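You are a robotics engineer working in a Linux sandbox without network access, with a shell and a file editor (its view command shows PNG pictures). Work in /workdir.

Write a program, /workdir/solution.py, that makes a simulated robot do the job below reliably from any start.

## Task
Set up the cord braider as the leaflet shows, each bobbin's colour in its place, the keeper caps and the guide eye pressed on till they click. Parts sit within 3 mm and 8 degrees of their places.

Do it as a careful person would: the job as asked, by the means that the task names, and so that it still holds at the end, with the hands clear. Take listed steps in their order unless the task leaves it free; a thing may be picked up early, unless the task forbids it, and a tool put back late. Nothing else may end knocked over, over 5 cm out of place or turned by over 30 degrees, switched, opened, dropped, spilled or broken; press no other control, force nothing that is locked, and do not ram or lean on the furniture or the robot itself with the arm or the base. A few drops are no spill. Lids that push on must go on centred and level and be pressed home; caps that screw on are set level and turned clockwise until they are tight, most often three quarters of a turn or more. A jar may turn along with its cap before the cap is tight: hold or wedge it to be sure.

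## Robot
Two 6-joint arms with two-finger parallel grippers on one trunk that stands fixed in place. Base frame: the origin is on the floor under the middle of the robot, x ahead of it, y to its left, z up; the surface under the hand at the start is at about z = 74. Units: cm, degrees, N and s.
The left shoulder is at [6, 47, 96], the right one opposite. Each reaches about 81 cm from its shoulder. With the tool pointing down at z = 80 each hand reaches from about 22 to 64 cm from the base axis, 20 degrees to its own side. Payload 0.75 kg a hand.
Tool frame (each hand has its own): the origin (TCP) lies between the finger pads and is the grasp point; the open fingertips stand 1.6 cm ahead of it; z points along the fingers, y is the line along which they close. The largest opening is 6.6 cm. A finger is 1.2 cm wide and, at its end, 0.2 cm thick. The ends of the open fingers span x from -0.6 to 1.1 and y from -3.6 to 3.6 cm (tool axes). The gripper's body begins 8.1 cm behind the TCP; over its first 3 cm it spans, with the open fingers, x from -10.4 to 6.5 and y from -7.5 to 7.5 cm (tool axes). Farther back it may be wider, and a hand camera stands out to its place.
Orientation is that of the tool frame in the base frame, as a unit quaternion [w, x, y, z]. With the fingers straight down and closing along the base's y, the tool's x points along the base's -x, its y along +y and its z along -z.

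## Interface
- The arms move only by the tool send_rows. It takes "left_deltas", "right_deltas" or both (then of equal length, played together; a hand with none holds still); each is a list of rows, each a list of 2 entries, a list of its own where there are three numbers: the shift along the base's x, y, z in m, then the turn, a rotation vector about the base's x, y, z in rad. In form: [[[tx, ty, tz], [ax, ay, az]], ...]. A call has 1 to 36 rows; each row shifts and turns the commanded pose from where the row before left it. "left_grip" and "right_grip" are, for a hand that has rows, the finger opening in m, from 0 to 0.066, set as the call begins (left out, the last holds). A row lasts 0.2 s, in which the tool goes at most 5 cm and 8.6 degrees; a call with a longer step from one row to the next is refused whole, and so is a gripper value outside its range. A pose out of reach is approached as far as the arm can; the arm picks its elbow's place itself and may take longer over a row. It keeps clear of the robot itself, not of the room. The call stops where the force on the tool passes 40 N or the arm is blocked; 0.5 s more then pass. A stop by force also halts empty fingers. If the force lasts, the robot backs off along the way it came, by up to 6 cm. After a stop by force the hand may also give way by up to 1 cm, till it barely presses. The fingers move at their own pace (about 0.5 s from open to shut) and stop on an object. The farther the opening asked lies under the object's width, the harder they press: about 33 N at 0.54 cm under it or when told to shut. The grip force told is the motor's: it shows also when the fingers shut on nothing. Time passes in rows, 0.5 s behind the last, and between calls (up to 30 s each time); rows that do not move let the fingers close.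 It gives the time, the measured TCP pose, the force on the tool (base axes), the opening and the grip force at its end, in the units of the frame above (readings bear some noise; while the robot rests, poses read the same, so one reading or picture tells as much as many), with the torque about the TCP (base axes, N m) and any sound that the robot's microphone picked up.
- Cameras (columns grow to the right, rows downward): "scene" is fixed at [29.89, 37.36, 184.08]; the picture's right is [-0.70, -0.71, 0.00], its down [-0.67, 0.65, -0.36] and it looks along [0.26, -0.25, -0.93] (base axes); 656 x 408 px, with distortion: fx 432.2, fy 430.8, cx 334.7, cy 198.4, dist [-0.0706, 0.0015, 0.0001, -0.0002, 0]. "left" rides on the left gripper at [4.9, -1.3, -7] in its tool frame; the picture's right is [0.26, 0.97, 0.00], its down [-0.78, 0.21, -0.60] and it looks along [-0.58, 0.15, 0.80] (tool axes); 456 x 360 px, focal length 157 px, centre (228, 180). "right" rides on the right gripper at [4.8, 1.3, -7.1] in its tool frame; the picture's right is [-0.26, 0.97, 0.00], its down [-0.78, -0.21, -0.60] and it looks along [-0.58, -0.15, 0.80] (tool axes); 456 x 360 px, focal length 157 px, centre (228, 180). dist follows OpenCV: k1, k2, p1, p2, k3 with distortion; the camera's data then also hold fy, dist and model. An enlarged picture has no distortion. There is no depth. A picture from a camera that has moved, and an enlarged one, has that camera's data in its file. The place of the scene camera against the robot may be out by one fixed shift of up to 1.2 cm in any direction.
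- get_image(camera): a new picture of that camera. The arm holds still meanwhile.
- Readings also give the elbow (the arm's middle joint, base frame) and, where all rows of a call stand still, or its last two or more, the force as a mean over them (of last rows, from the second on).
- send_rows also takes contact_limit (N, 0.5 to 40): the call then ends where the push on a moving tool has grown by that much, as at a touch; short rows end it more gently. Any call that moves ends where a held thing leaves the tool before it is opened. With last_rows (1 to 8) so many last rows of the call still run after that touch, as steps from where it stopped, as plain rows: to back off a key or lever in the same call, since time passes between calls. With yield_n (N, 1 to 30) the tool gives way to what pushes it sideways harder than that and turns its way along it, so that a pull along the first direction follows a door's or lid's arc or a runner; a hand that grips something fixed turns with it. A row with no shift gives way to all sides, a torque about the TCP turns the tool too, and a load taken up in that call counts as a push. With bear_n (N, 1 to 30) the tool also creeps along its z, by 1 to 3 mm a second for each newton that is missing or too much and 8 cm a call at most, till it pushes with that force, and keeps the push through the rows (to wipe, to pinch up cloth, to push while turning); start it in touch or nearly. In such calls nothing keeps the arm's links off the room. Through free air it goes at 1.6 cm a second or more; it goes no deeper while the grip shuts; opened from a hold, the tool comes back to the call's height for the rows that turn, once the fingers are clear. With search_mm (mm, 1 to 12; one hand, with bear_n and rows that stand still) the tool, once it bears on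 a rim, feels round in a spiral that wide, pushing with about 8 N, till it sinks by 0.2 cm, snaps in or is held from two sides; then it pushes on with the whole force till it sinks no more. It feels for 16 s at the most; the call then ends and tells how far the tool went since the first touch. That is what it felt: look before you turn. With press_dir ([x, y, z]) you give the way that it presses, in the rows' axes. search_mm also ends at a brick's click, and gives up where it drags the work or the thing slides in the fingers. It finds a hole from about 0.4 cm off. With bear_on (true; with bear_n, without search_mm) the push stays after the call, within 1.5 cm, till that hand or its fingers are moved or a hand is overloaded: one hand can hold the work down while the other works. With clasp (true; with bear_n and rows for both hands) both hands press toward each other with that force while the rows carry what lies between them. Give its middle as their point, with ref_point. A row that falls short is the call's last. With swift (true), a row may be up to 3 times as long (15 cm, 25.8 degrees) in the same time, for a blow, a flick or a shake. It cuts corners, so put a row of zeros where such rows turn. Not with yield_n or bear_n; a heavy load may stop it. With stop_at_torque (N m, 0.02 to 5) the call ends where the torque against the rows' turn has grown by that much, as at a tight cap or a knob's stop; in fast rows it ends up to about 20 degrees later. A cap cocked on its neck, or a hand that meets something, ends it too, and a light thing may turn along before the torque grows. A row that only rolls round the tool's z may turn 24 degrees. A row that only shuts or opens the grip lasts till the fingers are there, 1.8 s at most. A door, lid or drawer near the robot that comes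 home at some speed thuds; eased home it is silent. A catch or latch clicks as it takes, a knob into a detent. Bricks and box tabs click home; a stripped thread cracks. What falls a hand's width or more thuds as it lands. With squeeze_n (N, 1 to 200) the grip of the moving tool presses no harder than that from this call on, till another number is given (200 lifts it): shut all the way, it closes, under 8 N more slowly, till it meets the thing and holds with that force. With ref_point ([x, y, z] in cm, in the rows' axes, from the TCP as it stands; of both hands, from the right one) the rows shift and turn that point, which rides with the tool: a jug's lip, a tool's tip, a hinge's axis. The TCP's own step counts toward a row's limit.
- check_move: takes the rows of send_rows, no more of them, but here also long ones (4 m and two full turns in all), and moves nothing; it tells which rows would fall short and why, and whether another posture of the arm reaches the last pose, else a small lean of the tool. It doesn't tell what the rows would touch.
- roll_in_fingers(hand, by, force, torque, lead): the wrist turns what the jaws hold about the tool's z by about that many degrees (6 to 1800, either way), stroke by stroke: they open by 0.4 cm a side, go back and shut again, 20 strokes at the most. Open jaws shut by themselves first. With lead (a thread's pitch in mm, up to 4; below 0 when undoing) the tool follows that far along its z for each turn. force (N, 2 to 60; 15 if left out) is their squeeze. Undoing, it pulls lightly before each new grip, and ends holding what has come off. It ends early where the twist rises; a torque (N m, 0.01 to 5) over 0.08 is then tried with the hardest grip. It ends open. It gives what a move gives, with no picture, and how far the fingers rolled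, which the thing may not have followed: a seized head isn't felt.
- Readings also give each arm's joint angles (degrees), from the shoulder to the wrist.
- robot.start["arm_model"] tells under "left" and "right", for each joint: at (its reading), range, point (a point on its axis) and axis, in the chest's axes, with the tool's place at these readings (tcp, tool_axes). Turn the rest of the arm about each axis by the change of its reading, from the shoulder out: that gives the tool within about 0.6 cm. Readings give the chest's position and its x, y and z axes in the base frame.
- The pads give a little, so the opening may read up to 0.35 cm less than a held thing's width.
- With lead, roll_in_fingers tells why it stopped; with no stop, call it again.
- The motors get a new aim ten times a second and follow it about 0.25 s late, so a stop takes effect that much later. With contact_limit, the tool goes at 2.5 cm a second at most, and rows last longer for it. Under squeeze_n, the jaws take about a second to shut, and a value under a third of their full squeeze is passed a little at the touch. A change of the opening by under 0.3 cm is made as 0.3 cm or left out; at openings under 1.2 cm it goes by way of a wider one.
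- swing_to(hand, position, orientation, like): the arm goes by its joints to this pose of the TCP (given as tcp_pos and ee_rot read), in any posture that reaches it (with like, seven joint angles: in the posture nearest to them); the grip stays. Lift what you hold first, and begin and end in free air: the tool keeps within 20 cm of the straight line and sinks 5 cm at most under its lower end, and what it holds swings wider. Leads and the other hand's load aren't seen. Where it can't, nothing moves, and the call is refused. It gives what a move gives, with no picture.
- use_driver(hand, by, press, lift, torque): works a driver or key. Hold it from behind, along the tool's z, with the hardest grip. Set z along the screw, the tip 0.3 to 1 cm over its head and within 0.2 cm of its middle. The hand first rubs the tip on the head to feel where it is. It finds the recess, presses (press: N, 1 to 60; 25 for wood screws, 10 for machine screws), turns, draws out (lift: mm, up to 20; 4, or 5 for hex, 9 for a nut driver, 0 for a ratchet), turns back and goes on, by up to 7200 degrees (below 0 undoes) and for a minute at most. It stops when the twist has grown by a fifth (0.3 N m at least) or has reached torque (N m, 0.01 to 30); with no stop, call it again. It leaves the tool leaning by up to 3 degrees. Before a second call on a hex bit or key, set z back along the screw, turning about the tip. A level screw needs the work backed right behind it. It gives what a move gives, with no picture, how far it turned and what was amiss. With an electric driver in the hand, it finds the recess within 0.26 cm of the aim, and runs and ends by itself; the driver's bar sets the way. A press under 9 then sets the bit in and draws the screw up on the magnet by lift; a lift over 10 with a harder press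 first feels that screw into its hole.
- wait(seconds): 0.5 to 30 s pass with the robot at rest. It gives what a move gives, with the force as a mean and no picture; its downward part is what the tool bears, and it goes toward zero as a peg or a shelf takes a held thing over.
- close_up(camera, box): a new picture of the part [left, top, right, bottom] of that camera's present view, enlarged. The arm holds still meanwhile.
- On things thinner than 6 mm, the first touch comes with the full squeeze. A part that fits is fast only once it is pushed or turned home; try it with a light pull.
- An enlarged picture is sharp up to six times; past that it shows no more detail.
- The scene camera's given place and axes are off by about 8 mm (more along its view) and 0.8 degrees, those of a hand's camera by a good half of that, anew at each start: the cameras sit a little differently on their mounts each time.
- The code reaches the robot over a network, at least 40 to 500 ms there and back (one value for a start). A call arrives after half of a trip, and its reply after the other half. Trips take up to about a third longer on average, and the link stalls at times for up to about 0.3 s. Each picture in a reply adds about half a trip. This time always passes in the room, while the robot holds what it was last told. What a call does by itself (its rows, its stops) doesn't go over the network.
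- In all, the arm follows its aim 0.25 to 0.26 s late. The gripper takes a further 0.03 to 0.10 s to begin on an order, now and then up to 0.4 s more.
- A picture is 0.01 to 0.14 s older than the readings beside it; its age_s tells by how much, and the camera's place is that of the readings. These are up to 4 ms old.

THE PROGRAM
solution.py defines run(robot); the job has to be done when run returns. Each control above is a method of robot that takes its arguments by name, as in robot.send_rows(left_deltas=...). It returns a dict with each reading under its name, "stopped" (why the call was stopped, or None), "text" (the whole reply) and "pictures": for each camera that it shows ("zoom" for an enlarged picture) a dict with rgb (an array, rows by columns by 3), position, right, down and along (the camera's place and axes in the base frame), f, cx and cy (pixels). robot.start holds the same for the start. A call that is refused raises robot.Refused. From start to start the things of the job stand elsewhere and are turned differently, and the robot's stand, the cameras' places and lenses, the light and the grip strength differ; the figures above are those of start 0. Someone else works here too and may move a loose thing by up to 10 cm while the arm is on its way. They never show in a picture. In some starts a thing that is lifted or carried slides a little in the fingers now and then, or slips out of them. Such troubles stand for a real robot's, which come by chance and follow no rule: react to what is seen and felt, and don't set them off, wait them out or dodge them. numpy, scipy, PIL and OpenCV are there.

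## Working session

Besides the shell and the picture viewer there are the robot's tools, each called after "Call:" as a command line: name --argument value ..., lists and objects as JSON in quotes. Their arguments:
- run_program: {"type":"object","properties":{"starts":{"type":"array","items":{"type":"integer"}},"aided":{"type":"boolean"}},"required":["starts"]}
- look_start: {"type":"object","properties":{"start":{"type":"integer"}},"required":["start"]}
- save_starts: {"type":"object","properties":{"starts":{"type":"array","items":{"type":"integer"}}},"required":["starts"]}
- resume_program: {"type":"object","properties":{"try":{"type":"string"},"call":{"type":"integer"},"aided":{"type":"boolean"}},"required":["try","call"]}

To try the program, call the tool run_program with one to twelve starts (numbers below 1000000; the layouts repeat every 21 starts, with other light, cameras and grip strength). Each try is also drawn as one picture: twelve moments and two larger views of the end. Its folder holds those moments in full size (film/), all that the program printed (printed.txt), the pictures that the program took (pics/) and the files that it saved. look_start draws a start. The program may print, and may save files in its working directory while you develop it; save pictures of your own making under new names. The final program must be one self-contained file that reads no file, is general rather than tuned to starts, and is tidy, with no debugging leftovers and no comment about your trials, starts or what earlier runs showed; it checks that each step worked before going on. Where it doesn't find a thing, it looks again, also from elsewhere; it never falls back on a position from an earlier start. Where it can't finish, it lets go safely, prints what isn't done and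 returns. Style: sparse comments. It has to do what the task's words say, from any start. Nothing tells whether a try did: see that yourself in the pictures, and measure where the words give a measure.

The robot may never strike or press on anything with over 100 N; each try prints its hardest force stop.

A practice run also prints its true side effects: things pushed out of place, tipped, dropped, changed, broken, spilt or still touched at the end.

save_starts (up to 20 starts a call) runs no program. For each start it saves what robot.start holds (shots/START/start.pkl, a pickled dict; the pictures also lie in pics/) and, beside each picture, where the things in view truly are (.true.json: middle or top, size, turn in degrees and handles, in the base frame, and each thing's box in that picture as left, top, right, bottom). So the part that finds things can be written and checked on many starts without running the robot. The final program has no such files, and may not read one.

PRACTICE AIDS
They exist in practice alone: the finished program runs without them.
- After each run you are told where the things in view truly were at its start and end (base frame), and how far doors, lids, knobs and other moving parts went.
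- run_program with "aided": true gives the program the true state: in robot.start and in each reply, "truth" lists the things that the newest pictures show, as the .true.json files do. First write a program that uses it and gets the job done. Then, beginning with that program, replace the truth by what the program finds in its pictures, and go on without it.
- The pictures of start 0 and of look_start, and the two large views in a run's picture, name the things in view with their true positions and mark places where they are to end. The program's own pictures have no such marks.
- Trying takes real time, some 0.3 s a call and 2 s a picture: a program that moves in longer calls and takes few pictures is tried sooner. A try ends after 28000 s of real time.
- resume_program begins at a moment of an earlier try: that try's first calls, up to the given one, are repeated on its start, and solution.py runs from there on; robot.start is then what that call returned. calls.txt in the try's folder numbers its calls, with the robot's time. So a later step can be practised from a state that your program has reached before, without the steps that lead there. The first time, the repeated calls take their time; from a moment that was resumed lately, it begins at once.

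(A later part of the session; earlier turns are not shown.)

```bash
cd /workdir; cat src/g_find.py
```

```text
# ---------------------------------------------------------------- finding things

TABLE_TOP = (19, 82, -70, 70)


def level_grid(x0, x1, y0, y1, z, step):
    x, y = np.meshgrid(np.arange(x0, x1, step), np.arange(y0, y1, step), indexing="ij")
    return np.stack([x, y, np.full_like(x, z)], -1)


def placed(things):
    return [(t.shape, t.T) for t in things]


def occluders(view, thing, things):
    line = np.linspace(view.T[:3, 3], thing.T[:3, 3], 60)
    size = norm(thing.box() - thing.T[:3, 3]).max()
    return placed(t for t in things if t is not thing and t.distance(line).min() < size + 1)


def likeness(view, thing, things):
    """The shares of the thing's visible spots that have its own tints and the table's, and the visible share."""
    seen = view.tints(view.project(thing.spots()[None]))[0]
    weights = thing.kind.weights * view.shows(thing.spots(), occluders(view, thing, things)) * (seen > 0)
    total = max(weights.sum(), 1e-6)
    return weights @ (seen & thing.kind.paints > 0) / total, weights @ (seen == BROWN) / total, total


def overflow(view, thing, things):
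    """The share of a rim round the thing's picture that has the thing's tints with nothing else to explain them."""
    width = int(0.3 * view.scale(thing.T)) + 1
    rim = view.cover(placed([thing]), 2 * width) > view.cover(placed([thing] + things), width)
    if not rim.any():
        return 0.0
    return np.mean(view.tints(np.argwhere(rim)[None, ::3, ::-1]) & np.bitwise_or.reduce(thing.kind.paints) > 0)


def seeds(view, tint, things, region, cell=0.2):
    """Yields the pixels at the hearts of patches of the tint that none of the things explains, the widest first."""
    u = view.project(level_grid(*region, TABLE, cell))
    mask = (view.tints(u) & tint > 0).astype(np.uint8)
    if tint & GREY:
        mask[sample(view.cover(placed(things[:1]), 4), u) > 0] = 0
    mask = cv2.morphologyEx(mask, cv2.MORPH_CLOSE, cv2.getStructuringElement(cv2.MORPH_ELLIPSE, (7, 7)))
    rank = 1 - 0.4 * sample(view.cover(placed(things[:1]), 4), u).astype(np.float32)
    for _ in range(12):
        mask[sample(view.cover(placed(things[1:]), 3), u) > 0] = 0
        width = cv2.distanceTransform(np.pad(mask, 1), cv2.DIST_L2, 5)[1:-1, 1:-1] * cell
        width *= (width > 0.55) * (width < (8 if tint == WOOD else 3.6)) * (width >= cv2.dilate(width, np.ones((7, 7))))
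        heart = np.unravel_index(np.argmax(width * rank), mask.shape)
        if width[heart] * rank[heart] == 0:
            return
        cv2.circle(rank, (int(heart[1]), int(heart[0])), int((1.5 * width[heart] + 1) / cell), 0, -1)
        yield u[heart]


def supports(view, u, things):
    """The heights of the table and of the flat tops on which something that shows at pixel u may lie."""
    levels = {TABLE}
    for thing in things:
        for centre, half, _ in [] if thing.loose else thing.shape.bodies:
            top = apply(thing.T, centre + half[2] * EZ)[2]
            if half[:2].min() > 2 and abs(thing.distance(view.on_level(u, top + 0.9) - 0.9 * EZ)) < 0.3:
                levels.add(top)
    return levels


def candidates(view, kind, tint, u, rest):
    """For each heading, how well the kind's tints can agree with the picture near pixel u, and in which pose."""
    yaws = [0] if kind.turned and abs(rest[2, 2]) > 0.99 else np.arange(0, 2 * np.pi, min(1.2 / kind.size, 0.3))
    for T in [turn(yaw * EZ) @ rest for yaw in yaws]:
        spots = apply(T, kind.spots)
        anchors = spots[kind.paints & tint > 0]
        anchors = np.vstack([anchors[::2], (anchors[1::2] + anchors.mean(0)) / 2, anchors.mean(0)])
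        shifts = view.on_level(u, anchors[:, 2:]) - anchors
        seen = view.tints(view.project(spots + shifts[:, None]))
        score = np.where(seen & kind.paints, 1, 0.35 * (seen != BROWN)) @ kind.weights
        yield score.max(), pose(shifts[score.argmax()]) @ T


def evidence(view, thing, fit, things):
    """How strongly the view speaks for the thing at the fitted pose; above 1 it is believed."""
    thing.T = fit.T
    own, _, visible = likeness(view, thing, things)
    spill = overflow(view, thing, things)
    apart = min(t.distance(thing.spots()).min() for t in things) > -0.35 or thing.sunk
    LOGS.append((thing.kind.name, fit.T, fit.share, fit.count, own, visible, apart, spill))  #D
    plausible = apart and visible > 0.5 and own > 0.5 and spill < 0.3
    return (fit.share - 0.5) * np.sqrt(fit.count) * (own - spill) * (1.25 if thing.upright() else 1) if plausible else 0


def identify(view, kind, tint, u, things):
    """The pose in which a thing of the kind best explains what shows round pixel u, if any does."""
    levels = supports(view, u, things) if kind.loose else [TABLE]
    groups = [sorted(candidates(view, kind, tint, u, raised(rest, level)), key=lambda c: -c[0])[:14]
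              for rest in kind.rests for level in levels]
    least, found = max(0.5, max(group[0][0] for group in groups) - 0.2), [(0.9, None)]
    for guesses in filter(None, ([T for score, T in group if score > least] for group in groups)):
        thing = part(kind, guesses[0])
        reach = int((1.2 + 0.05 * kind.size) * view.scale(thing.T))
        near = view.crop(np.vstack([part(kind, T).box() for T in guesses]), 2 * reach + 12)
        sigma, others = spread([1, 1, 0.1, 1, 1, 8]), occluders(view, thing, things)
        fit = locate(kind.shape, guesses, near, sigma, reach, others, min(len(guesses) + 1, 4))
        found.append((evidence(near, thing, fit, things), fit.T))
    return max(found, key=lambda f: f[0])[1]


def missing(things):
    return [kind for kind, count in COUNTS.items() if sum(t.kind is kind for t in things) < count]


def find_missing(view, things, places=(), region=TABLE_TOP):
    """Adds what the view shows of the missing things, at the given places or in the region. things[0] is the base."""
    for place in places:
        if place.kind in missing(things):
            thing, reach = copy.copy(place), int(0.4 * view.scale(place.T)) + 3
            near = view.crop(place.box(), 2 * reach + 12)
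            sigma = spread([0.2, 0.2, 0.4, 1, 1, 1])
            fit = locate(place.shape, place.T, near, sigma, reach, occluders(view, place, things))
            if fit.share > 0.65 and evidence(near, thing, fit, things) > 1.5:
                things.append(copy.copy(place))
    for kind, tint, pieces in SOUGHT:
        rest = [t for t in things if len(pieces) == 1 or t.kind not in pieces]
        hearts = seeds(view, tint, rest, region)
        while next(iter(pieces)) in missing(things) and (u := next(hearts, None)) is not None:
            T = identify(view, kind, tint, u, rest)
            if T is not None and (len(pieces) == 1 or likeness(view, part(next(iter(pieces)), T), rest)[0] > 0.4):
                rest += [part(piece, T, sunk) for piece, sunk in pieces.items()]
                things[:] = rest


def find_leaflet(view, base):
    """The leaflet, by the line on which the large white sheet behind the base meets the table."""
    cells = level_grid(base[0, 3] + 11, 92, -60, 70, TABLE, 0.4)
    white = (view.tints(view.project(cells)) & (WHITE | GREY) > 0).astype(np.uint8)
    count, labels, stats, _ = cv2.connectedComponentsWithStats(cv2.morphologyEx(white, cv2.MORPH_OPEN, np.ones((3, 3))))
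    if count < 2:
        return []
    sheet = labels == 1 + stats[1:, cv2.CC_STAT_AREA].argmax()
    front = cells[sheet.argmax(0), np.arange(sheet.shape[1])][sheet.any(0)]
    lines = [(turn(a * DEG * EZ), front @ rot(a * DEG * EZ)) for a in np.arange(-20, 21, 0.5)]
    strips = ((T, X[np.abs(X[:, 0] - x) < 0.5]) for T, X in lines for x in X[::8, 0])
    T, edge = max(strips, key=lambda strip: len(strip[1]))
    return [Thing(LEAFLET, T @ pose((edge.min(0) + edge.max(0)) / 2, rot(25 * DEG * EY)))] if len(edge) > 50 else []


def base_guess(view, step=0.25):
    """The pose of the base at which its four dark rings show best."""
    X = level_grid(20, 80, -50, 50, DECK, step)
    tone = sample(view.tone.mean(-1), view.project(X))
    dark = np.clip(cv2.GaussianBlur(tone, (0, 0), 2.5) - tone, 0, 0.12)
    r = norm(np.mgrid[-16:17, -16:17].T) * step
    ring = np.exp(-((r - 3.15) / 0.25) ** 2) - 0.5 * np.exp(-((r - 3.15) / 0.5) ** 2)
    rings = cv2.filter2D(dark, -1, ring.astype(np.float32))
    found = []
    for a in np.arange(-45, 45, 3) * DEG:
        spokes = np.round([rot((a + k * np.pi / 2) * EZ)[:2, 0] * 4.4 / step for k in range(4)]).astype(int)
        score = sum(np.roll(rings, tuple(s), (0, 1)) for s in spokes)
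        found.append((score.max(), a, X.reshape(-1, 3)[score.argmax()]))
    _, a, at = max(found, key=lambda f: f[0])
    return pose(at, rot(a * EZ))
```

```bash
cd /workdir; cat src/i_cell.py
```

```text
# ---------------------------------------------------------------- moving about and looking

class Workcell:
    """The arms, the cameras and what they have found.

    The world's frame is the one in which the fixed camera sees the deck level and at its known height.
    """

    def __init__(self, robot):
        self.link = Link(robot)
        self.arms = [Arm(self.link, "left"), Arm(self.link, "right")]
        self.lens = View(robot.start["pictures"]["scene"])
        self.base, self.things, self.fitted = None, [], {}
        self.parking = {arm: self.parking_pose(arm) for arm in self.arms}

    def parking_pose(self, arm):
        """A pose to the side; farther back if the arm would otherwise hide the table from the fixed camera."""
        cells = level_grid(24, 72, -40, 40, TABLE, 2).reshape(-1, 3)
        poses = [pose(arm.shoulder + 24 * rot(a * EZ)[:, 0] + 9 * EZ, hand_axes(a, 0))
                 for a in arm.side * np.radians([38, 110])]
        side, back = (self.lens.shows(cells, placed(arm.limbs(arm.joints(T)))).mean() for T in poses)
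        return poses[int(back > side + 0.04)]

    def other(self, arm):
        return self.arms[arm is self.arms[0]]

    def stand(self):
        return Thing(STAND, pose(np.mean([arm.x[SHOULDER] for arm in self.arms], 0)))

    def around(self, arm):
        """What the arm has to keep clear of."""
        return self.things + [self.stand()] + self.other(arm).limbs()

    def overhead(self):
        """The fixed camera, with the arms before it."""
        lens = copy.copy(self.lens)
        lens.blockers = [(t.shape, inv(lens.T) @ t.T) for arm in self.arms for t in arm.limbs()]
        return lens

    def overview(self, points=None, margin=0.0):
        return self.link.view("scene", self.overhead(), points, margin)

    def travel(self, arm, goal, settle=True):
        """Takes the arm to these joint angles by a free way."""
        if not np.isfinite(goal).all():
            raise Trouble("a pose is out of the %s arm's reach" % arm.name)
        path = [arm.aim]
        for corner in free_way(arm, goal, self.around(arm)):
            path += arm.ramp(corner, start=path[-1]) + [corner]
        (arm.settle if settle else arm.send)(path[1:])

    def park(self, *arms):
        for arm in arms:
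            if norm(offset(self.parking[arm], arm.tool())[:3]) > 4:
                self.travel(arm, arm.joints(self.parking[arm]), settle=False)

    def vantages(self, arm, target, distances, floor=TABLE):
        """Joint angles at which the hand's camera sees the target past the fingertips, at one of the distances."""
        azimuth, lean, far = np.reshape(np.meshgrid(np.arange(0, 360, 10), np.arange(-10, 60, 6), distances), (3, -1))
        R, M = hand_axes(azimuth * DEG, lean * DEG), arm.mount()
        T = pose(target - (R @ unit(M[:3, 2] - 0.25 * M[:3, 1])) * far[:, None] - R @ M[:3, 3], R)
        q = arm.joints(T[arm.reaches(T) & (T[:, 2, 3] > floor)])
        q = q[posture_cost(q) < 2.5]
        return q[room(arm, q, OPEN, self.around(arm)) > 2.5] if len(q) else q

    def find_base(self):
        guess = base_guess(self.overview())
        view = self.overview(apply(guess, [(x, y, 0) for x in (-9, 9) for y in (-18, 11)]), 1.5)
        sigma = spread([1.5, 1.5, 1.2, 1, 1, 5])
        fit = refine(BASE, locate(BASE, guess, view, sigma, 20).T, [view], sigma, 4, prior=guess)
        if fit.share < 0.5:
            raise Trouble("the base does not show")
        eye = self.lens.T[:3, 3]
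        level = pose(eye, swing(fit.T[:3, 2], EZ)) @ pose(-eye)
        level[2, 3] += DECK - (level @ fit.T)[2, 3]
        self.lens.T = level @ self.lens.T
        self.base = Thing(BASE, level @ fit.T)
        self.things = [self.base]

    def survey(self, places=()):
        """Looks for the missing things with the fixed camera, and returns its picture."""
        view = self.link.mosaic("scene", self.overhead(), level_grid(18, 80, -66, 62, TABLE, 3).reshape(-1, 3))
        if not any(t.shape is LEAFLET for t in self.things):
            self.things += find_leaflet(view, self.base.T)
        find_missing(view, self.things, places)
        shown(view, self.things)  #D
        return view

    def look_at(self, arms, points, distances, floor, slope):
        """Brings a hand to where its camera sees the most of the points, best along that downward slope."""
        middle, options = points.mean(0), []
        near = placed(t for t in self.things if t.distance(middle) < 20)
        for arm in arms:
            q = self.vantages(arm, middle, distances, floor)
            for one in q[::len(q) // 50 + 1]:
                lens = arm.lens(one)
                ray = middle - lens.T[:3, 3]
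                worth = lens.shows(points, near).mean() - norm(ray) / 100 - 0.3 * abs(unit(ray)[2] + slope)
                options.append((worth, arm, one))
        _, arm, q = max(options, key=lambda option: option[0], default=[None] * 3)
        if arm:
            self.travel(arm, q)
        return arm

    def inspect(self, points, places=()):
        """Looks for the missing things round the points with a hand's camera."""
        arm = self.look_at(self.arms, points, (22, 27, 33, 42), 91, 1.0)
        if not arm:
            return None
        view = self.link.mosaic(arm.name, arm.lens(), np.vstack([points + d for d in box_corners([-4] * 3, [4] * 3)]))
        region = np.c_[points.min(0) - 10, points.max(0) + 10][:2]
        find_missing(view, self.things, places, np.clip(region, *np.reshape(TABLE_TOP, (2, 2)).T[..., None]).ravel())
        shown(view, self.things)  #D
        self.park(arm)
        return view

    def search(self, view, places):
        """Looks from the hands wherever the view does not show bare table, till nothing is missing."""
        cells = level_grid(21, 77, -65, 61, TABLE + 0.6, 1.5).reshape(-1, 3)
        cells = cells[np.min([norm(cells - arm.shoulder) for arm in self.arms], 0) < 79]
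        for leaflet in (t for t in self.things if t.shape is LEAFLET):
            cells = cells[leaflet.distance(cells + 1.5 * EZ * np.arange(20)[:, None, None]).min(0) > 1]
        for _ in range(10):
            cells[np.min([t.distance(cells) for t in self.things if not t.loose], 0) < 0.55, 2] += 0.5
        tints = view.tints(view.project(cells[None]))[0]
        hidden = ~view.shows(cells, placed(self.things))
        paints = np.bitwise_or.reduce([0] + [paint for kind in missing(self.things) for paint in kind.paints])
        weights = np.where(hidden, 1.0, 3 * (tints & paints > 0) + 0.05)
        for _ in range(7):
            weights *= np.min([t.distance(cells) for t in self.things], 0) > 0.5
            if not missing(self.things) or not weights.any():
                return
            middle = cells[np.argmax([weights @ (norm(cells - cell) < 7) * (w > 0) for cell, w in zip(cells, weights)])]
            near = (norm(cells - middle) < 12) & (weights > 0)
            view = self.inspect(cells[near & (weights >= weights[near].mean() / 2)], places)
            weights[near] *= 0.5 * ~view.shows(cells[near], placed(self.things)) if view else 0

    def forget_moved(self):
        """Forgets and returns the unfitted things that the fixed camera no longer sees where they were."""
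        view, gone = self.overview(), []
        for thing in (t for t in self.things if t.kind and t not in self.fitted.values()):
            _, bare, visible = likeness(view, thing, self.things)
            if bare * visible > 0.5:
                zoom = self.overview(thing.box(), 2)
                fit = locate(thing.shape, thing.T, zoom, spread([0.6, 0.6, 0.2, 1, 1, 3]), int(zoom.scale(thing.T)))
                note("  moved?", thing.kind.name, thing.T[:3, 3], bare, visible, fit.share)  #D
                gone += [thing] * (fit.share < 0.55)
        self.things = [t for t in self.things if t not in gone]
        return gone

    def sight_fingers(self, arm, least):
        """Corrects the camera's place on the hand from a picture of the fingers."""
        T, shape = arm.tool(), copy.copy(fingers(arm.gap))
        view = arm.view(apply(T, [(x, y, z) for x, z in ((0, 1.6), (1, -1)) for y in (-3.6, 3.6)]), 1.2)
        view.blockers, shape.hulls = [], []
        guesses = [pose(d * view.T[:3, 2]) @ T for d in np.arange(-9, 10) * 0.3]
        fit = locate(shape, guesses, view, spread([0.7] * 3 + [0.3] * 3, T), 45, tries=12)
        note(" fingers %.2f" % fit.share)  #D
        if fit.share > least:
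            H = np.zeros((6, 21))
            H[:, MOUNT] = arm.sensitivity(fit.T[:3, 3])[:, MOUNT]
            arm.learn(H, fit, T)
        return fit.share > least

    def sight_base(self, arm, view=None):
        """Corrects the arm's calibration from a picture of the base."""
        B, H = self.base.T, arm.sensitivity(self.base.T[:3, 3])
        doubt = H @ arm.P @ H.T
        error = np.sqrt(np.diag(doubt)[:3].max())
        view = view or arm.view(apply(B, [(x, y, 0) for x in (-9, 9) for y in (-17, 11)]), 1 + error)
        reach = int(np.clip(3 * error * view.scale(B), 9, 70))
        fit = locate(BASE, B, view, 2 * doubt + 100 * FIT_FLOOR, reach, occluders(view, self.base, self.things))
        note(" base %.2f %d" % (fit.share, fit.count), offset(fit.T, B) / SCALE)  #D
        good = fit.share > 0.55 and fit.count > 60
        if good:
            arm.learn(arm.sensitivity(fit.T[:3, 3]), fit, B)
        return good

    def calibrate(self, arm):
        used, seen, fingers_seen = [], 0, False
        for distances in ((34, 38), (26, 30, 34), (22, 26, 30), (22, 26, 30), (30, 38), (30, 38)):
            q = self.vantages(arm, self.base.T[:3, 3], distances, 92 if seen else 96)
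            if len(q) and not (seen >= 3 and fingers_seen):
                novelty = np.min([norm((q - u) * [2, 2, 2, 1, 1, 0.5]) for u in used], 0) if used else 0
                used.append(q[np.argmax(novelty - 0.3 * posture_cost(q))])
                self.travel(arm, used[-1])
                fingers_seen = fingers_seen or self.sight_fingers(arm, 0.985 - 0.04 * len(used))
                seen += self.sight_base(arm)
        if not seen:
            raise Trouble("the %s hand's camera does not find the base" % arm.name)
        arm.calibrated = True
        self.park(arm)

    def sight(self, arm, thing, T, doubt):
        """Where the hand's camera finds the thing, within doubt of the pose T; None if it does not."""
        view = arm.view(apply(T, thing.shape.bounds()), doubt + 0.5)
        ahead = unit((T[:3, 3] - view.T[:3, 3]) * [1, 1, 0])
        guesses = [pose(d * ahead) @ T for d in np.arange(-int(doubt), int(doubt) + 1)]
        tilt = 3 if not thing.upright() else 0.05 if thing.kind is ARCH else 1
        shift = pose(T[:3, 3] - thing.T[:3, 3])
        others = [(shape, shift @ P) for shape, P in occluders(view, thing, self.things)]
        sigma = spread([doubt, doubt, 0.4, tilt, tilt, 5])
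        fit = locate(thing.shape, guesses, view, sigma, int(max(doubt * view.scale(T), 10)), others)
        own = likeness(view, part(thing.kind, fit.T), [t for t in self.things if t is not thing])[0]
        note(" sight #%d %.2f %d own %.2f" % (len(DEBUG), fit.share, fit.count, own), offset(fit.T, T) / SCALE)  #D
        DEBUG.append((view, [(thing.shape, fit.T)]))  #D
        return fit.T if fit.share > 0.5 and own > 0.4 else None

    def sight_held(self, arm):
        """Finds how the part now sits in the fingers. The arch's bar hides its legs, so their tilt is left as it is."""
        shape, T = arm.held.shape, arm.tool()
        view = arm.view(apply(T @ arm.hold, shape.bounds()), 0.8)
        view.blockers.pop()
        tilt = 0.05 if arm.held.kind is ARCH else 2
        sigma = spread([0.3, 0.1, 0.3, tilt, 5, tilt], T @ pose(PAD), T @ arm.hold)
        others = occluders(view, Thing(shape, T @ arm.hold), self.things)
        fit = locate(shape, T @ arm.hold, view, sigma, 16, others)
        if fit.share < 0.8:
            swings = T @ pose(PAD) @ np.array([turn(a * DEG * EY) for a in range(-40, 41, 4)]) @ pose(-PAD) @ arm.hold
            slides = [raised(swings, -drop) for drop in np.arange(5) / 2]
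            slipped = max(locate(shape, slides, view, 2 * sigma, 15, others, 10),
                          locate(shape, swings[4:-4:2], view, 4 * sigma, 80, others, 6), key=lambda f: f.share)
            fit = slipped if slipped.share > np.clip(0.75, fit.share + 0.05, fit.share + 0.15) else fit
        note(" held #%d %.2f %d" % (len(DEBUG), fit.share, fit.count), offset(inv(T) @ fit.T, arm.hold) / SCALE, "gap", arm.gap)  #D
        DEBUG.append((view, [(shape, fit.T)]))  #D
        if fit.share > 0.5:
            arm.hold = inv(T) @ fit.T
        return fit.share > 0.5

    def sight_legs(self, arm, observer):
        """Finds the legs of the held arch with the other hand's camera."""
        self.sight_base(observer)
        arch = Thing(ARCH.shape, arm.tool() @ arm.hold)
        view = observer.view(arch.box(), 1)
        others = occluders(view, arch, self.things) + [(fingers(arm.gap), arm.tool())]
        bar = arch.T @ pose(EYE_SEAT)
        guesses = [bar @ turn(a * DEG * EX) @ inv(pose(EYE_SEAT)) for a in range(-4, 5, 2)]
        sigma = spread([0.15, 0.15, 0.15, 2, 0.7, 0.7], bar, arch.T)
        fit = max((refine(arch.shape, T, [view], sigma, 6, others, arch.T) for T in guesses), key=lambda f: f.share)
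        note(" legs #%d %.2f %d" % (len(DEBUG), fit.share, fit.count), offset(fit.T, arch.T) / SCALE)  #D
        DEBUG.append((view, [(arch.shape, fit.T)]))  #D
        if fit.share > 0.5:
            arm.hold = inv(arm.tool()) @ fit.T
```

```bash
cd /workdir; cat src/k_job.py; cat src/c_parts.py
```

```text
# ---------------------------------------------------------------- the job

COLOURS = "blue", "red", "red", "gold"
FAIR, PATIENCE, MOST_MOVES = 30, 6, 70


def leaflet_steps(B):
    """The places of the parts on the base at B, step by step."""
    return [[part(CARRIER, B @ pose((*hole, -1.6)), 1.6) for hole in HOLES],
            [part(BOBBINS[colour], B @ pose((*hole, 1.6)), 6.3) for hole, colour in zip(HOLES, COLOURS)],
            [part(CAP, B @ pose((*hole, 6.8)), 1.1) for hole in HOLES],
            [part(ARCH, B @ pose((0, 0, 0.1), rot(-np.pi / 2 * EZ)), 3.0)],
            [part(EYE, B @ pose((0, 0, 0.1)) @ pose(EYE_SEAT), 0.8)],
            [part(CRANK, B @ pose((0, -16.4, -0.65), rot(np.pi * EZ)), 2.2)]]


class Job(Handler):
    def __init__(self, robot):
        super().__init__(robot)
        self.steps, self.bound_for = [], []

    def open_steps(self):
        return list(filter(None, ([goal for goal in step if goal not in self.fitted] for step in self.steps)))

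    def parts_for(self, goals):
        return [t for t in self.things if t not in self.fitted.values() and any(t.kind is g.kind for g in goals)]

    def near_base(self, goals):
        return [t for t in self.parts_for(goals) if not t.sunk and self.base.distance(t.T[:3, 3]) < 16]

    def vacant(self, place, things):
        """Whether none of the things is in the way of a part at this place."""
        return all(t.distance(place.spots()).min() > 0 for t in things
                   if not place.sunk or t.loose and t not in self.fitted.values())

    def table(self, place, things):
        """The cost of handling the part at this place, by arm, turn and grasp."""
        kind = place.kind
        T = (place.T @ kind.turns[:, None] @ kind.grasps).reshape(-1, 4, 4)
        costs = [self.costs(arm, T, kind.opening, place, things).reshape(len(kind.turns), -1) for arm in self.arms]
        return np.array(costs) + kind.cost + kind.fitting_cost * (place.snaps() or place in self.steps[-1])

    def spare_places(self, thing, more_rests=()):
        """Where the part can wait for a new grasp."""
        kind, things = thing.kind, [t for t in self.things if t is not thing]
        places = [goal for goal in self.steps[0] if kind is CARRIER and goal not in self.fitted]
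        rests = kind.rests[:1] if kind.turned and kind is not CARRIER else []
        if kind is CRANK:
            rests += [turn(a * DEG * EZ) @ kind.rests[0] for a in range(0, 360, 30)]
        if kind.turned and not thing.upright():
            rests += [turn(a * DEG * EZ) @ T for T in kind.rests if abs(T[2, 2]) < 0.3 for a in range(0, 360, 60)]
        rests += more_rests
        X = level_grid(26, 46, -30, 31, TABLE, 1.5).reshape(-1, 3)
        clear = np.min([t.distance(X + 0.8 * EZ) for t in things], 0)
        far = np.max([norm((X - arm.shoulder)[:, :2]) for arm in self.arms], 0)
        cost = np.maximum(far, 57) - 3 * np.minimum(clear, 8) + np.where(clear < 3.5, np.inf, 0)
        for _ in range(3 if len(rests) < 2 else 2):
            if np.isfinite(cost.min()):
                spot = X[cost.argmin()]
                places += [part(kind, pose(spot - apply(T, kind.spots).mean(0) * [1, 1, 0]) @ T) for T in rests]
                cost[norm(X - spot) < 7] = np.inf
        return places

    def route(self, thing, goal=None, without=None):
        """The cost and the moves that bring the part to the goal, or else out of the way."""
        things = [t for t in self.things if t is not thing and t is not without]

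        def table(place):
            return self.table(place, things) + (3 * (not place.upright()) if self.vacant(place, things) else np.inf)

        places = [thing] + [goal] * bool(goal)
        tables = [self.table(thing, things)] + [table(place) for place in places[1:]]
        if not goal or best_move(*tables)[0] > 12 + tables[0].min() + tables[1].min():
            places += [place for place in self.spare_places(thing) if place is not goal]
            tables += [table(place) for place in places[len(tables):]]
        ends = [1] if goal else [i for i, p in enumerate(places) if not p.sunk and norm((p.T - thing.T)[:2, 3]) > 5]
        cost, moves = best_route(tables, ends) if ends else (np.inf, [])
        return cost, thing, [(self.arms[arm], k, grasp, places[place]) for arm, k, grasp, place in moves]

    def rake(self, thing):
        """Frees a part that no hand can get at with a carrier or a bobbin; whether a way was found to do so."""
        things = [t for t in self.things if t is not thing]
        for length, azimuth in itertools.product((7, 10, 13, 16), range(0, 360, 20)):
            way = rot(azimuth * DEG * EZ)[:, 0]
            track = [part(thing.kind, pose((0, 0, 0.2) + d * way) @ thing.T) for d in range(1, length + 1)]
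            if all(self.vacant(place, things) for place in track) and self.table(track[-3], things).min() < FAIR / 2:
                for tool in self.parts_for(self.steps[0]) + self.parts_for(self.steps[1]):
                    start, end = (behind(place, tool.kind, way) for place in (thing, track[-1]))
                    if tool is not thing and self.vacant(start, things):
                        pushing = np.maximum(*(self.table(p, things).min(1, keepdims=True) for p in (start, end)))
                        cost, (arm, k, grasp) = best_move(self.table(tool, self.things), pushing)
                        if cost < FAIR:
                            arm, self.bound_for = self.arms[arm], []
                            note("rake", arm.name, tool.kind.name, cost, length, azimuth)  #D
                            self.take(arm, tool, k, grasp)
                            self.lift(arm)
                            self.shove(arm, thing, track[-1].T[:3, 3])
                            self.set_down(arm)
                            return True
        return False

    def rescue(self, steps):
        """A route out of the way for a part that would be walled in by the time its turn comes."""
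        for i, goals in enumerate(steps):
            then = [t for t in self.things if t not in self.parts_for(sum(steps[:i], []))] + sum(steps[:i + 1], [])
            for thing in self.near_base(goals):
                later = self.table(thing, then).min()
                if later > 16 and self.table(thing, self.things).min() < later - 6:
                    if (route := self.route(thing))[0] < 10 + later:
                        return route
        return None

    def next_route(self, goals):
        """The route for the part that would be hardest to fit later, or for one that stands in its way."""
        parts = self.parts_for(goals)
        if not parts:
            raise Trouble("the %s is not to be found" % goals[0].kind.name)
        rest = [t for t in self.things if t not in parts]

        def direct(extra):
            here, there = ([self.table(p, rest + extra) for p in places] for places in (parts, goals))
            return np.array([[0 if started(t, g) else min(best_move(a, b)[0], 60) if t.kind is g.kind else 1000
                              for t, a in zip(parts, here)] for g, b in zip(goals, there)])

        now, later = direct([]), direct(goals)
        pairs = sorted(zip(*linear_sum_assignment(now)), key=lambda pair: -later[pair] - now[pair])
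        pairs = [pair for pair in dict.fromkeys(pairs + list(np.ndindex(now.shape))) if now[pair] < 1000]
        routes = []
        for i, j in pairs:
            routes.append(self.route(parts[j], goals[i]))
            if routes[-1][0] < FAIR:
                return routes[-1]
        best = min(routes, key=lambda route: route[0])
        for (i, j), blocker in itertools.product(pairs[:len(goals)], self.parts_for(sum(self.open_steps(), []))):
            if blocker is not parts[j] and min(blocker.distance(p.T[:3, 3]) for p in (parts[j], goals[i])) < 14:
                if self.route(parts[j], goals[i], blocker)[0] < min(best[0] - 12, 2 * FAIR):
                    if (aside := self.route(blocker))[0] < best[0]:
                        return aside
        if not np.isfinite(best[0]):
            raise Trouble("no hand can bring the %s to its place" % goals[0].kind.name)
        return best

    def move(self, thing, moves):
        self.bound_for = [moves[-1][-1]]
        for arm, k, grasp, place in moves:
            kind = thing.kind
            note(arm.name, kind.name, thing.T[:3, 3], "->", place.T[:3, 3], "lean %.0f" % (angle((thing.T @ kind.turns[k] @ kind.grasps[grasp])[:3, 2], -EZ) / DEG), "t", self.link.time)  #D
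            self.take(arm, thing, k, grasp)
            if started(thing, place):
                goal = aligned(place, arm.hold, arm.tool())
            else:
                self.lift(arm)
                goal = self.bring(arm, place)
            if not self.leave(arm, place, goal):
                raise Trouble("the %s is not home" % kind.name)
        self.enlist(thing, place)

    def enlist(self, thing, place):
        if any(place in step for step in self.steps):
            self.fitted[place] = thing

    def back_off(self, arm):
        """Raises the hand out of whatever it is in or near."""
        height = 2.5 + (arm.held.kind.size / 2 if arm.held else 1.5)
        if room(arm, arm.q[None], arm.gap, self.around(arm), bool(arm.held))[0] < 2:
            arm.settle(arm.ramp(within_reach(arm, raised(arm.tool(), min(height, 8))), 1.5))

    def set_down(self, arm):
        """Leaves the held part where it was to go, at a spare place, where it came from, or else the way it hangs."""
        thing, origin = arm.held, copy.copy(arm.held)
        places = self.bound_for + sorted(self.spare_places(origin) + [origin], key=lambda place: not place.upright())
        for place in places + self.spare_places(origin, [thing.kind.resting(arm.tool() @ arm.hold)]):
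            if arm.held and self.vacant(place, self.things):
                try:
                    if self.leave(arm, place, self.bring(arm, place)):
                        self.enlist(thing, place)
                except Trouble as trouble:
                    self.regain(trouble)

    def regain(self, trouble):
        print("Setback: %s." % trouble)
        note("TROUBLE", trouble, "t", self.link.time)  #D
        self.failures += [self.attempt] * (self.attempt is not None)
        self.attempt = None
        for arm in self.arms:
            if isinstance(trouble, Lost) and arm.held:
                arm.held = None
                arm.grip(arm.opening)
            self.back_off(arm)

    def clear_hands(self):
        for arm in self.arms:
            if arm.held:
                self.set_down(arm)
            if arm.held:
                raise Trouble("there is nowhere to leave the %s" % arm.held.kind.name)
        self.park(*self.arms)

    def take_stock(self):
        """Brings what is known of the things up to date."""
        self.clear_hands()
        for arm in self.arms:
            arm.anchor()
        if self.base is None:
            self.find_base()
            self.steps = leaflet_steps(self.base.T)
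        self.forget_moved()
        known, places = list(self.things), sum(self.open_steps()[:1], [])
        view = self.survey(places) if missing(self.things) else None
        for arm in self.arms:
            if not arm.calibrated:
                self.calibrate(arm)
        # What seems not to stand upright is believed only if the hands' cameras find it too, or find nothing better.
        doubtful = [t for t in self.things if t.loose and t not in known and not t.upright()]
        for thing in doubtful:
            self.things.remove(thing)
            self.inspect(thing.spots())
        if missing(self.things):
            self.search(view, places)
        for thing in doubtful:
            if thing.kind in missing(self.things) and self.vacant(thing, self.things):
                self.things.append(thing)

    def check(self):
        """Forgets the fitted parts whose colours the fixed camera does not see in their places."""
        self.park(*self.arms)
        view = self.overview(np.vstack([t.box() for t in self.fitted.values()]), 1)
        for goal, thing in list(self.fitted.items()):
            own, _, visible = likeness(view, thing, self.things)
            note("check", thing.kind.name, "%.2f %.2f" % (own, visible))  #D
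            if visible > 0.4 and own < 0.3:
                self.things.remove(self.fitted.pop(goal))
        if self.open_steps():
            raise Trouble("the %s is no longer in its place" % self.open_steps()[0][0].kind.name)

    def assemble(self):
        for _ in range(MOST_MOVES):
            checkpoint(self)  #D
            if not (steps := self.open_steps()):
                return self.check()
            fixed = [t for t in self.things if not t.loose or t in self.fitted.values()]
            if any(self.table(t, fixed).min() > FAIR and self.rake(t) for t in self.near_base(sum(steps, []))):
                continue
            cost, thing, moves = self.rescue(steps) or self.next_route(steps[0])
            note("cost %.1f" % cost)  #D
            self.move(thing, moves)
        raise Trouble("the moves do not bring the job on")

    def finish(self):
        """Does the job, starting afresh after each trouble; returns the last trouble if it cannot be done."""
        trouble, stuck_at = None, []
        while stuck_at.count(len(self.fitted)) < PATIENCE:
            try:
                if trouble:
                    self.regain(trouble)
                self.take_stock()
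                return self.assemble()
            except (Trouble, np.linalg.LinAlgError) as latest:
                trouble = latest
                stuck_at.append(len(self.fitted))
        with contextlib.suppress(Trouble):
            self.regain(trouble)
            self.clear_hands()
        return trouble


def run(robot):
    job = Job(robot)
    trouble = job.finish()
    if trouble:
        left = [goal.kind.name for step in job.open_steps() for goal in step] or ["everything"]
        print("Stopped: %s. Not done: %s." % (trouble, ", ".join(left)))
    else:
        print("The braider is set up.")
# ---------------------------------------------------------------- the kit and the hand

TABLE, DECK = 74.0, 78.6
HOLES = np.array([(4.4, 4.4), (4.4, -4.4), (-4.4, 4.4), (-4.4, -4.4)])
EYE_SEAT, OPEN = (0, 0, 12.9), 6.6


def base_shape():
    s = Shape(0.3).box((-8.2, -11, -1.8), (8.2, 11, 0))
    for at in ((4.4, 0), (-4.4, 0), (0, 4.4), (0, -4.4)):
        s.circle(2.97, 0, at, -1).circle(3.32, 0, at, 1).circle(0.435, 0.02, at, 1)
    for at in HOLES:
        s.circle(0.51, 0, at)
    for y in (9, -9):
        s.box((-1.09, y - 1.09, 0), (1.09, y + 1.09, 3.13)).circle(0.5, 3.13, (0, y))
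    s.box((-0.49, -16.89, -0.5), (0.49, -15.91, 1.55))
    s.box((-8.8, -19.2, -4.6), (8.8, 11.2, -3.6), False).box((-7.6, -10.4, -3.4), (7.6, 10.4, -1.8), False)
    s.lathe([(2.3, -3.4), (2.3, -1.0)], (0, -16.4), False).lathe([(1.1, -1.0), (1.1, -0.5)], (0, -16.4), False)
    return s.box((-1.5, -15, -3.4), (1.5, -10, -2.0), False)


def carrier_shape():
    s = Shape(0.12).lathe([(0.3, 0), (0.45, 0.2), (0.45, 1.6)]).lathe([(1.7, 1.6), (1.7, 1.9)])
    return s.lathe([(1.0, 1.9), (1.0, 3.2)]).lathe([(0.4, 3.2), (0.4, 9.2), (0.28, 9.5)])


def bobbin_shape():
    s = Shape(0.15).lathe([(1.9, 0), (1.9, 0.3)]).lathe([(1.76, 0.3), (1.76, 4.9)], edges=False)
    s.cones.append(((0, 0), 1.76, 0.3, 1.76, 4.9))
    s.lathe([(1.9, 4.9), (1.9, 5.2)])
    for r, z in itertools.product((1.67, 0.76), (0, 5.2)):
        s.circle(r, z)
    return s


def arch_shape():
    s = Shape(0.25).box((-10.2, -1.4, 12.5), (10.2, 1.4, 13.7)).circle(0.79, 13.7)
    for x in (9, -9):
        s.lathe([(0.35, 0), (0.5, 0.2), (0.5, 12.5)], (x, 0))
    return s


def crank_shape():
    s = Shape(0.12).box((-1.2, -1.2, 0), (1.2, 1.2, 2.0)).box((1.2, -0.65, 1.3), (5.6, 0.65, 2.0))
    s.loop([(0.55, 0.55, 2), (0.55, -0.55, 2), (-0.55, -0.55, 2), (-0.55, 0.55, 2)])
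    knob = [(0.55, 2.0), (0.96, 2.93), (0.93, 4.8), (0.78, 5.0)]
    s.cones += [((4.85, 0), *p, *q) for p, q in zip(knob, knob[1:])]
    return s.lathe(knob, (4.85, 0), False).circle(0.85, 4.95, (4.85, 0))


def cap_shape():
    return Shape(0.08).lathe([(0.95, 0), (0.95, 1.17), (0.71, 1.49)]).circle(0.47, 0)


def eye_shape():
    s = Shape(0.08).lathe([(0.55, 0), (0.66, 0.2), (0.66, 0.8)]).lathe([(1.18, 0.8), (1.18, 1.68), (1.12, 1.8)])
    return s.circle(0.485, 1.8)


BASE = base_shape()
STAND = Shape().box((-20, -70, TABLE), (17.6, 70, 83.4), False)
LEAFLET = Shape().box((-0.3, -21.5, 0), (0.5, 21.5, 30), False)
ARCH_BLOCK = (-11.2, -2.5, -0.6), (11.2, 2.5, 3.4)
CRANK_BLOCK = (-6.45, -2.8, -2), (9.05, 2.8, 0)

# Finger points are (x, distance outward from the pad, z) in the tool's axes.
FINGER_TIP = np.array([(0.8, 0, 1.6), (-0.12, 0, 1.6), (0.8, 0.29, 1.6), (-0.12, 0.29, 1.6), (-2.8, 0.78, -5.7),
                       (-2.7, 3.0, -5.7), (1.85, 2.5, -3.4), (1.8, 0.55, -3.6), (2.1, 0.8, -5.8)])
FINGER_ROOT = np.array([(1.8, 0.6, -3.6), (1.85, 2.5, -3.4), (2.2, 3.3, -4.1), (1.9, 4.6, -5.1), (2.2, 0.8, -5.8),
                        (2.1, 4.8, -5.9), (-2.8, 0.8, -5.7), (-2.8, 4.2, -5.7), (-2.8, 0.8, -8.2), (2.2, 0.8, -8.2),
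                        (2.1, 4.2, -8.2), (-2.8, 4.2, -8.2)])
HAND_BLOCKS = [((-2.8, -7.3, -11.6), (1.6, 7.3, -8.1)), ((-10.4, -2.3, -14.5), (-2.8, 2.3, -9.6)),
               ((-3.6, -3.6, -23), (3.2, 3.6, -11.6))]
HAND_CAMERA = [(x, y, z) for x, z in ((1.6, -8.1), (4.3, -7.5), (5.6, -6.6), (6.6, -7.9), (5.3, -9), (1.6, -9.5))
               for y in (-2.2, 2.2)]


@functools.cache
def fingers(gap):
    s = Shape(0.1)
    for side in (1, -1):
        def place(p):
            return (np.asarray(p, float) + [0, gap / 2, 0]) * [1, side, 1]
        s.solid(place(FINGER_TIP)).solid(place(FINGER_ROOT))
        s.line(place((0.8, 0, 1.6)), place((-0.12, 0, 1.6))).line(place((-0.18, 0.02, 1.43)), place((-2.2, 0.6, -4)))
        s.line(place((0.85, 0.39, 1.37)), place((1.75, 2.29, -3)))
    return s


def hand_shape():
    s = Shape().box((-2.8, -7.5, -8.1), (2.2, 7.5, -3), False).box((-2, -5.5, -3), (1.8, 5.5, 1.6), False)
    for lo, hi in HAND_BLOCKS + [(np.min(HAND_CAMERA, 0), np.max(HAND_CAMERA, 0))]:
        s.box(lo, hi, False)
    return s


HAND_SHAPE, LIMB = hand_shape(), Shape().lathe([(4.5, -3), (4.5, 33)], edges=False)
FINGER_POINTS = np.vstack([FINGER_TIP[:4], skin_points(FINGER_TIP, 0.9), skin_points(FINGER_ROOT, 1.5)])
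BODY_POINTS = np.vstack([skin_points(HAND_CAMERA, 1.0)] + [skin_points(box_corners(*b), spacing)
                                                           for b, spacing in zip(HAND_BLOCKS, (1.6, 1.6, 3.0))])
HAND_POINTS = np.vstack([FINGER_POINTS, FINGER_POINTS * [1, -1, 1], BODY_POINTS])
JAW_SIDES = np.repeat([0.5, -0.5, 0], [len(FINGER_POINTS), len(FINGER_POINTS), len(BODY_POINTS)])

# Tints: red over green, green over blue, and brightness, as logarithms relative to the table top.
BROWN, WOOD, RED, BLUE, GOLD, ORANGE, GREEN, WHITE, GREY, DARK = 1 << np.arange(10)
METAL = WHITE | GREY | DARK
TINTS = np.array([(BROWN, 0.02, 0, 0), (BROWN, 0.04, 0.02, -0.6), (WOOD, 0.04, 0.13, 0.25), (WOOD, 0.07, 0.17, -0.3),
                  (RED, 0.55, -0.16, 0), (RED, 1.3, -0.15, -0.3), (BLUE, -0.3, -0.75, 0.1), (BLUE, -0.5, -1, 0),
                  (GOLD, 0.07, 0.55, 0.4), (GOLD, 0.11, 1, -0.1), (ORANGE, 0.43, 0.5, 0.2), (ORANGE, 0.52, 0.9, -0.1),
                  (ORANGE, 0.3, 0.25, 0.4), (GREEN, -0.6, 0, -0.2), (WHITE, -0.17, -0.2, 0.8),
                  (GREY, -0.17, -0.21, 0.2), (DARK, -0.18, -0.24, -0.65)])
PAD = np.array([0.3, 0, 1.0])
ALL_ROUND, DOWNWARD, SIDEWAYS, ANY_WAY = range(0, 360, 10), range(-72, 73, 4), range(-100, 101, 4), range(-180, 180, 4)


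class Kind:
    """A kind of thing: the tints of its solids, how it can lie, the turns that leave it alike, and its grips.

    A grip is (lowest point of the fingertips, width, opening, cost, azimuths, leans, cants of the jaws), in degrees.
    The carrying grips do not serve to fit the part.
    """

    def __init__(self, name, shape, paints, rests=((0, 0, 0),), turns=(0,), grips=(), carrying=()):
        self.name, self.shape = name, shape
        self.turns, self.turned = np.array([turn(a * DEG * EZ) for a in turns]), len(turns) > 2
        self.points = np.vstack([skin_points(c, 1.0) for c in shape.corners])
        self.size = norm(np.ptp(self.points, axis=0))
        self.rests = [self.resting(turn(np.multiply(r, DEG))) for r in rests]
        areas = [ConvexHull(c).area for c in shape.corners]
        spots = [0.15 * c.mean(0) + 0.85 * skin_points(c, np.sqrt(area / 30)) for c, area in zip(shape.corners, areas)]
        counts = [len(s) for s in spots]
        self.spots, self.paints = np.vstack(spots), np.repeat(paints, counts)
        self.weights = np.repeat(np.divide(areas, counts), counts) / sum(areas)
        self.loose = bool(grips)
        if grips:
            rows = [(*point, width, opening, cost + (angles[2] / 14) ** 2, 33 * (some is carrying), *np.radians(angles))
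                    for some in (grips, carrying) for point, width, opening, cost, *ranges in some
                    for angles in itertools.product(*ranges)]
            x, y, z, self.width, self.opening, self.cost, self.fitting_cost, azimuth, lean, cant = np.array(rows).T
            axes = Rotation.from_rotvec(np.outer(cant, EX)).as_matrix() @ hand_axes(azimuth, lean)
            z = z + 0.6 * np.maximum(np.cos(lean), 0) + 0.7 * np.abs(np.sin(lean))
            self.grasps = pose(np.c_[x, y, z], axes) @ pose(-PAD)

    def resting(self, T):
        """The pose, turned like T, in which the thing just touches the level z = 0."""
        return pose(-(self.points @ T[2, :3]).min() * EZ, T)


def tipped(*angles):
    return [(0, a, 0) for a in angles]


def round_grips(width, *rows):
    """The grips of a turned part, from rows of height, opening, cost and leans."""
    return [((0, 0, z), width, opening, cost, [0], leans, [0]) for z, opening, cost, leans in rows]


CARRIER = Kind("carrier", carrier_shape(), [METAL, DARK, DARK, METAL], tipped(0, 49, 100), ALL_ROUND,
               round_grips(0.8, (4.0, 5.4, 0, SIDEWAYS), (5.6, 5.4, 3, SIDEWAYS), (7.4, 5.4, 7, SIDEWAYS)))
BOBBINS = {name: Kind(name + " bobbin", bobbin_shape(), [tint | WHITE, tint, tint | WHITE], tipped(0, 90), ALL_ROUND,
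                      round_grips(3.8, (2.4, OPEN, 0, SIDEWAYS), (3.3, OPEN, 3, DOWNWARD), (4.1, OPEN, 6, DOWNWARD)))
           for name, tint in (("blue", BLUE), ("red", RED), ("gold", GOLD))}
CAP = Kind("keeper cap", cap_shape(), [ORANGE], tipped(0, 90, 180), ALL_ROUND,
           round_grips(1.9, (0.36, 4.6, 0, ANY_WAY), (0.36, 2.8, 3, ANY_WAY)))
EYE = Kind("guide eye", eye_shape(), [WHITE | GREY] * 2, tipped(0, 90, 180), ALL_ROUND,
           round_grips(2.36, (1.0, 5.0, 1, ANY_WAY), (1.0, 3.2, 4, ANY_WAY)),
           round_grips(2.36, (0.5, 5.0, 0, DOWNWARD), (0.5, 3.2, 3, DOWNWARD)))
# The arch's bar is taken flat by its sides, or else across its diagonal, where the squeeze does not twist it.
ARCH = Kind("guide arch", arch_shape(), [METAL] * 3, [(86, 0, 0), (180, 0, 0)], (0, 180),
            [((x, 0, z), 2.95, 6.0, 0.2 * x * x + cost, [0], DOWNWARD, cants) for x in range(-6, 7, 2)
             for z, cost, cants in ((11.7, 0, [0]), (12.0, 3, (-28, -23, 23, 28)))])
CRANK = Kind("crank", crank_shape(), [DARK | GREY, DARK | GREY, RED], [(0, 16, 0), (90, 0, 0), (-90, 0, 0)], (0,),
             [((0, 0, 0.4), 2.45, 5.2, 0, (0, 180), SIDEWAYS, [0])],
             [((4.85, 0, 2.7), 1.9, 5.2, 3, ALL_ROUND, SIDEWAYS, [0])])
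ARCH_HOLDER = Kind("arch holder", Shape().box(*ARCH_BLOCK), [WOOD])
CRANK_HOLDER = Kind("crank holder", Shape().box(*CRANK_BLOCK), [WOOD])
CARRIER_HOLDER = Kind("carrier holder", Shape().box((-6.6, -6.2, 0), (6.6, 6.2, 2.2)), [WOOD])
# What to look for, in this order: the kind, the tint to start from, and what it consists of (kind, how deep it sits).
SOUGHT = [(Kind("arch in its holder", arch_shape().box(*ARCH_BLOCK), [METAL] * 3 + [WOOD]), WOOD,
           {ARCH: 3.4, ARCH_HOLDER: 0}),
          (Kind("crank on its holder", crank_shape().box(*CRANK_BLOCK), [DARK | GREY, DARK | GREY, RED, WOOD]), WOOD,
           {CRANK: 1.6, CRANK_HOLDER: 0})]
SOUGHT += [(kind, tint, {kind: 0}) for kind, tint in (
    (CARRIER_HOLDER, WOOD), (ARCH_HOLDER, WOOD), (CRANK_HOLDER, WOOD), (BOBBINS["blue"], BLUE), (BOBBINS["gold"], GOLD),
    (BOBBINS["red"], RED), (CAP, ORANGE), (CRANK, RED), (ARCH, GREY | WHITE), (CARRIER, DARK), (EYE, WHITE))]
COUNTS = {kind: 1 for kind, _, _ in SOUGHT[2:]} | {CARRIER: 4, CAP: 4, BOBBINS["red"]: 2}


class Thing:
    """Something on the table. sunk is how far it has to rise to come free."""

    def __init__(self, shape, T, kind=None, sunk=0.0):
        self.shape, self.T, self.kind, self.sunk = shape, T, kind, sunk
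        self.loose = kind is not None and kind.loose

    def box(self):
        return apply(self.T, self.shape.bounds())

    def distance(self, X):
        return self.shape.distance(apply(inv(self.T), X))

    def spots(self):
        return apply(self.T, self.kind.spots)

    def upright(self):
        return self.T[2, 2] > 0.95

    def snaps(self):
        return self.kind in (CAP, EYE) and self.sunk > 0


def part(kind, T, sunk=0.0):
    return Thing(kind.shape, T, kind, sunk)
```

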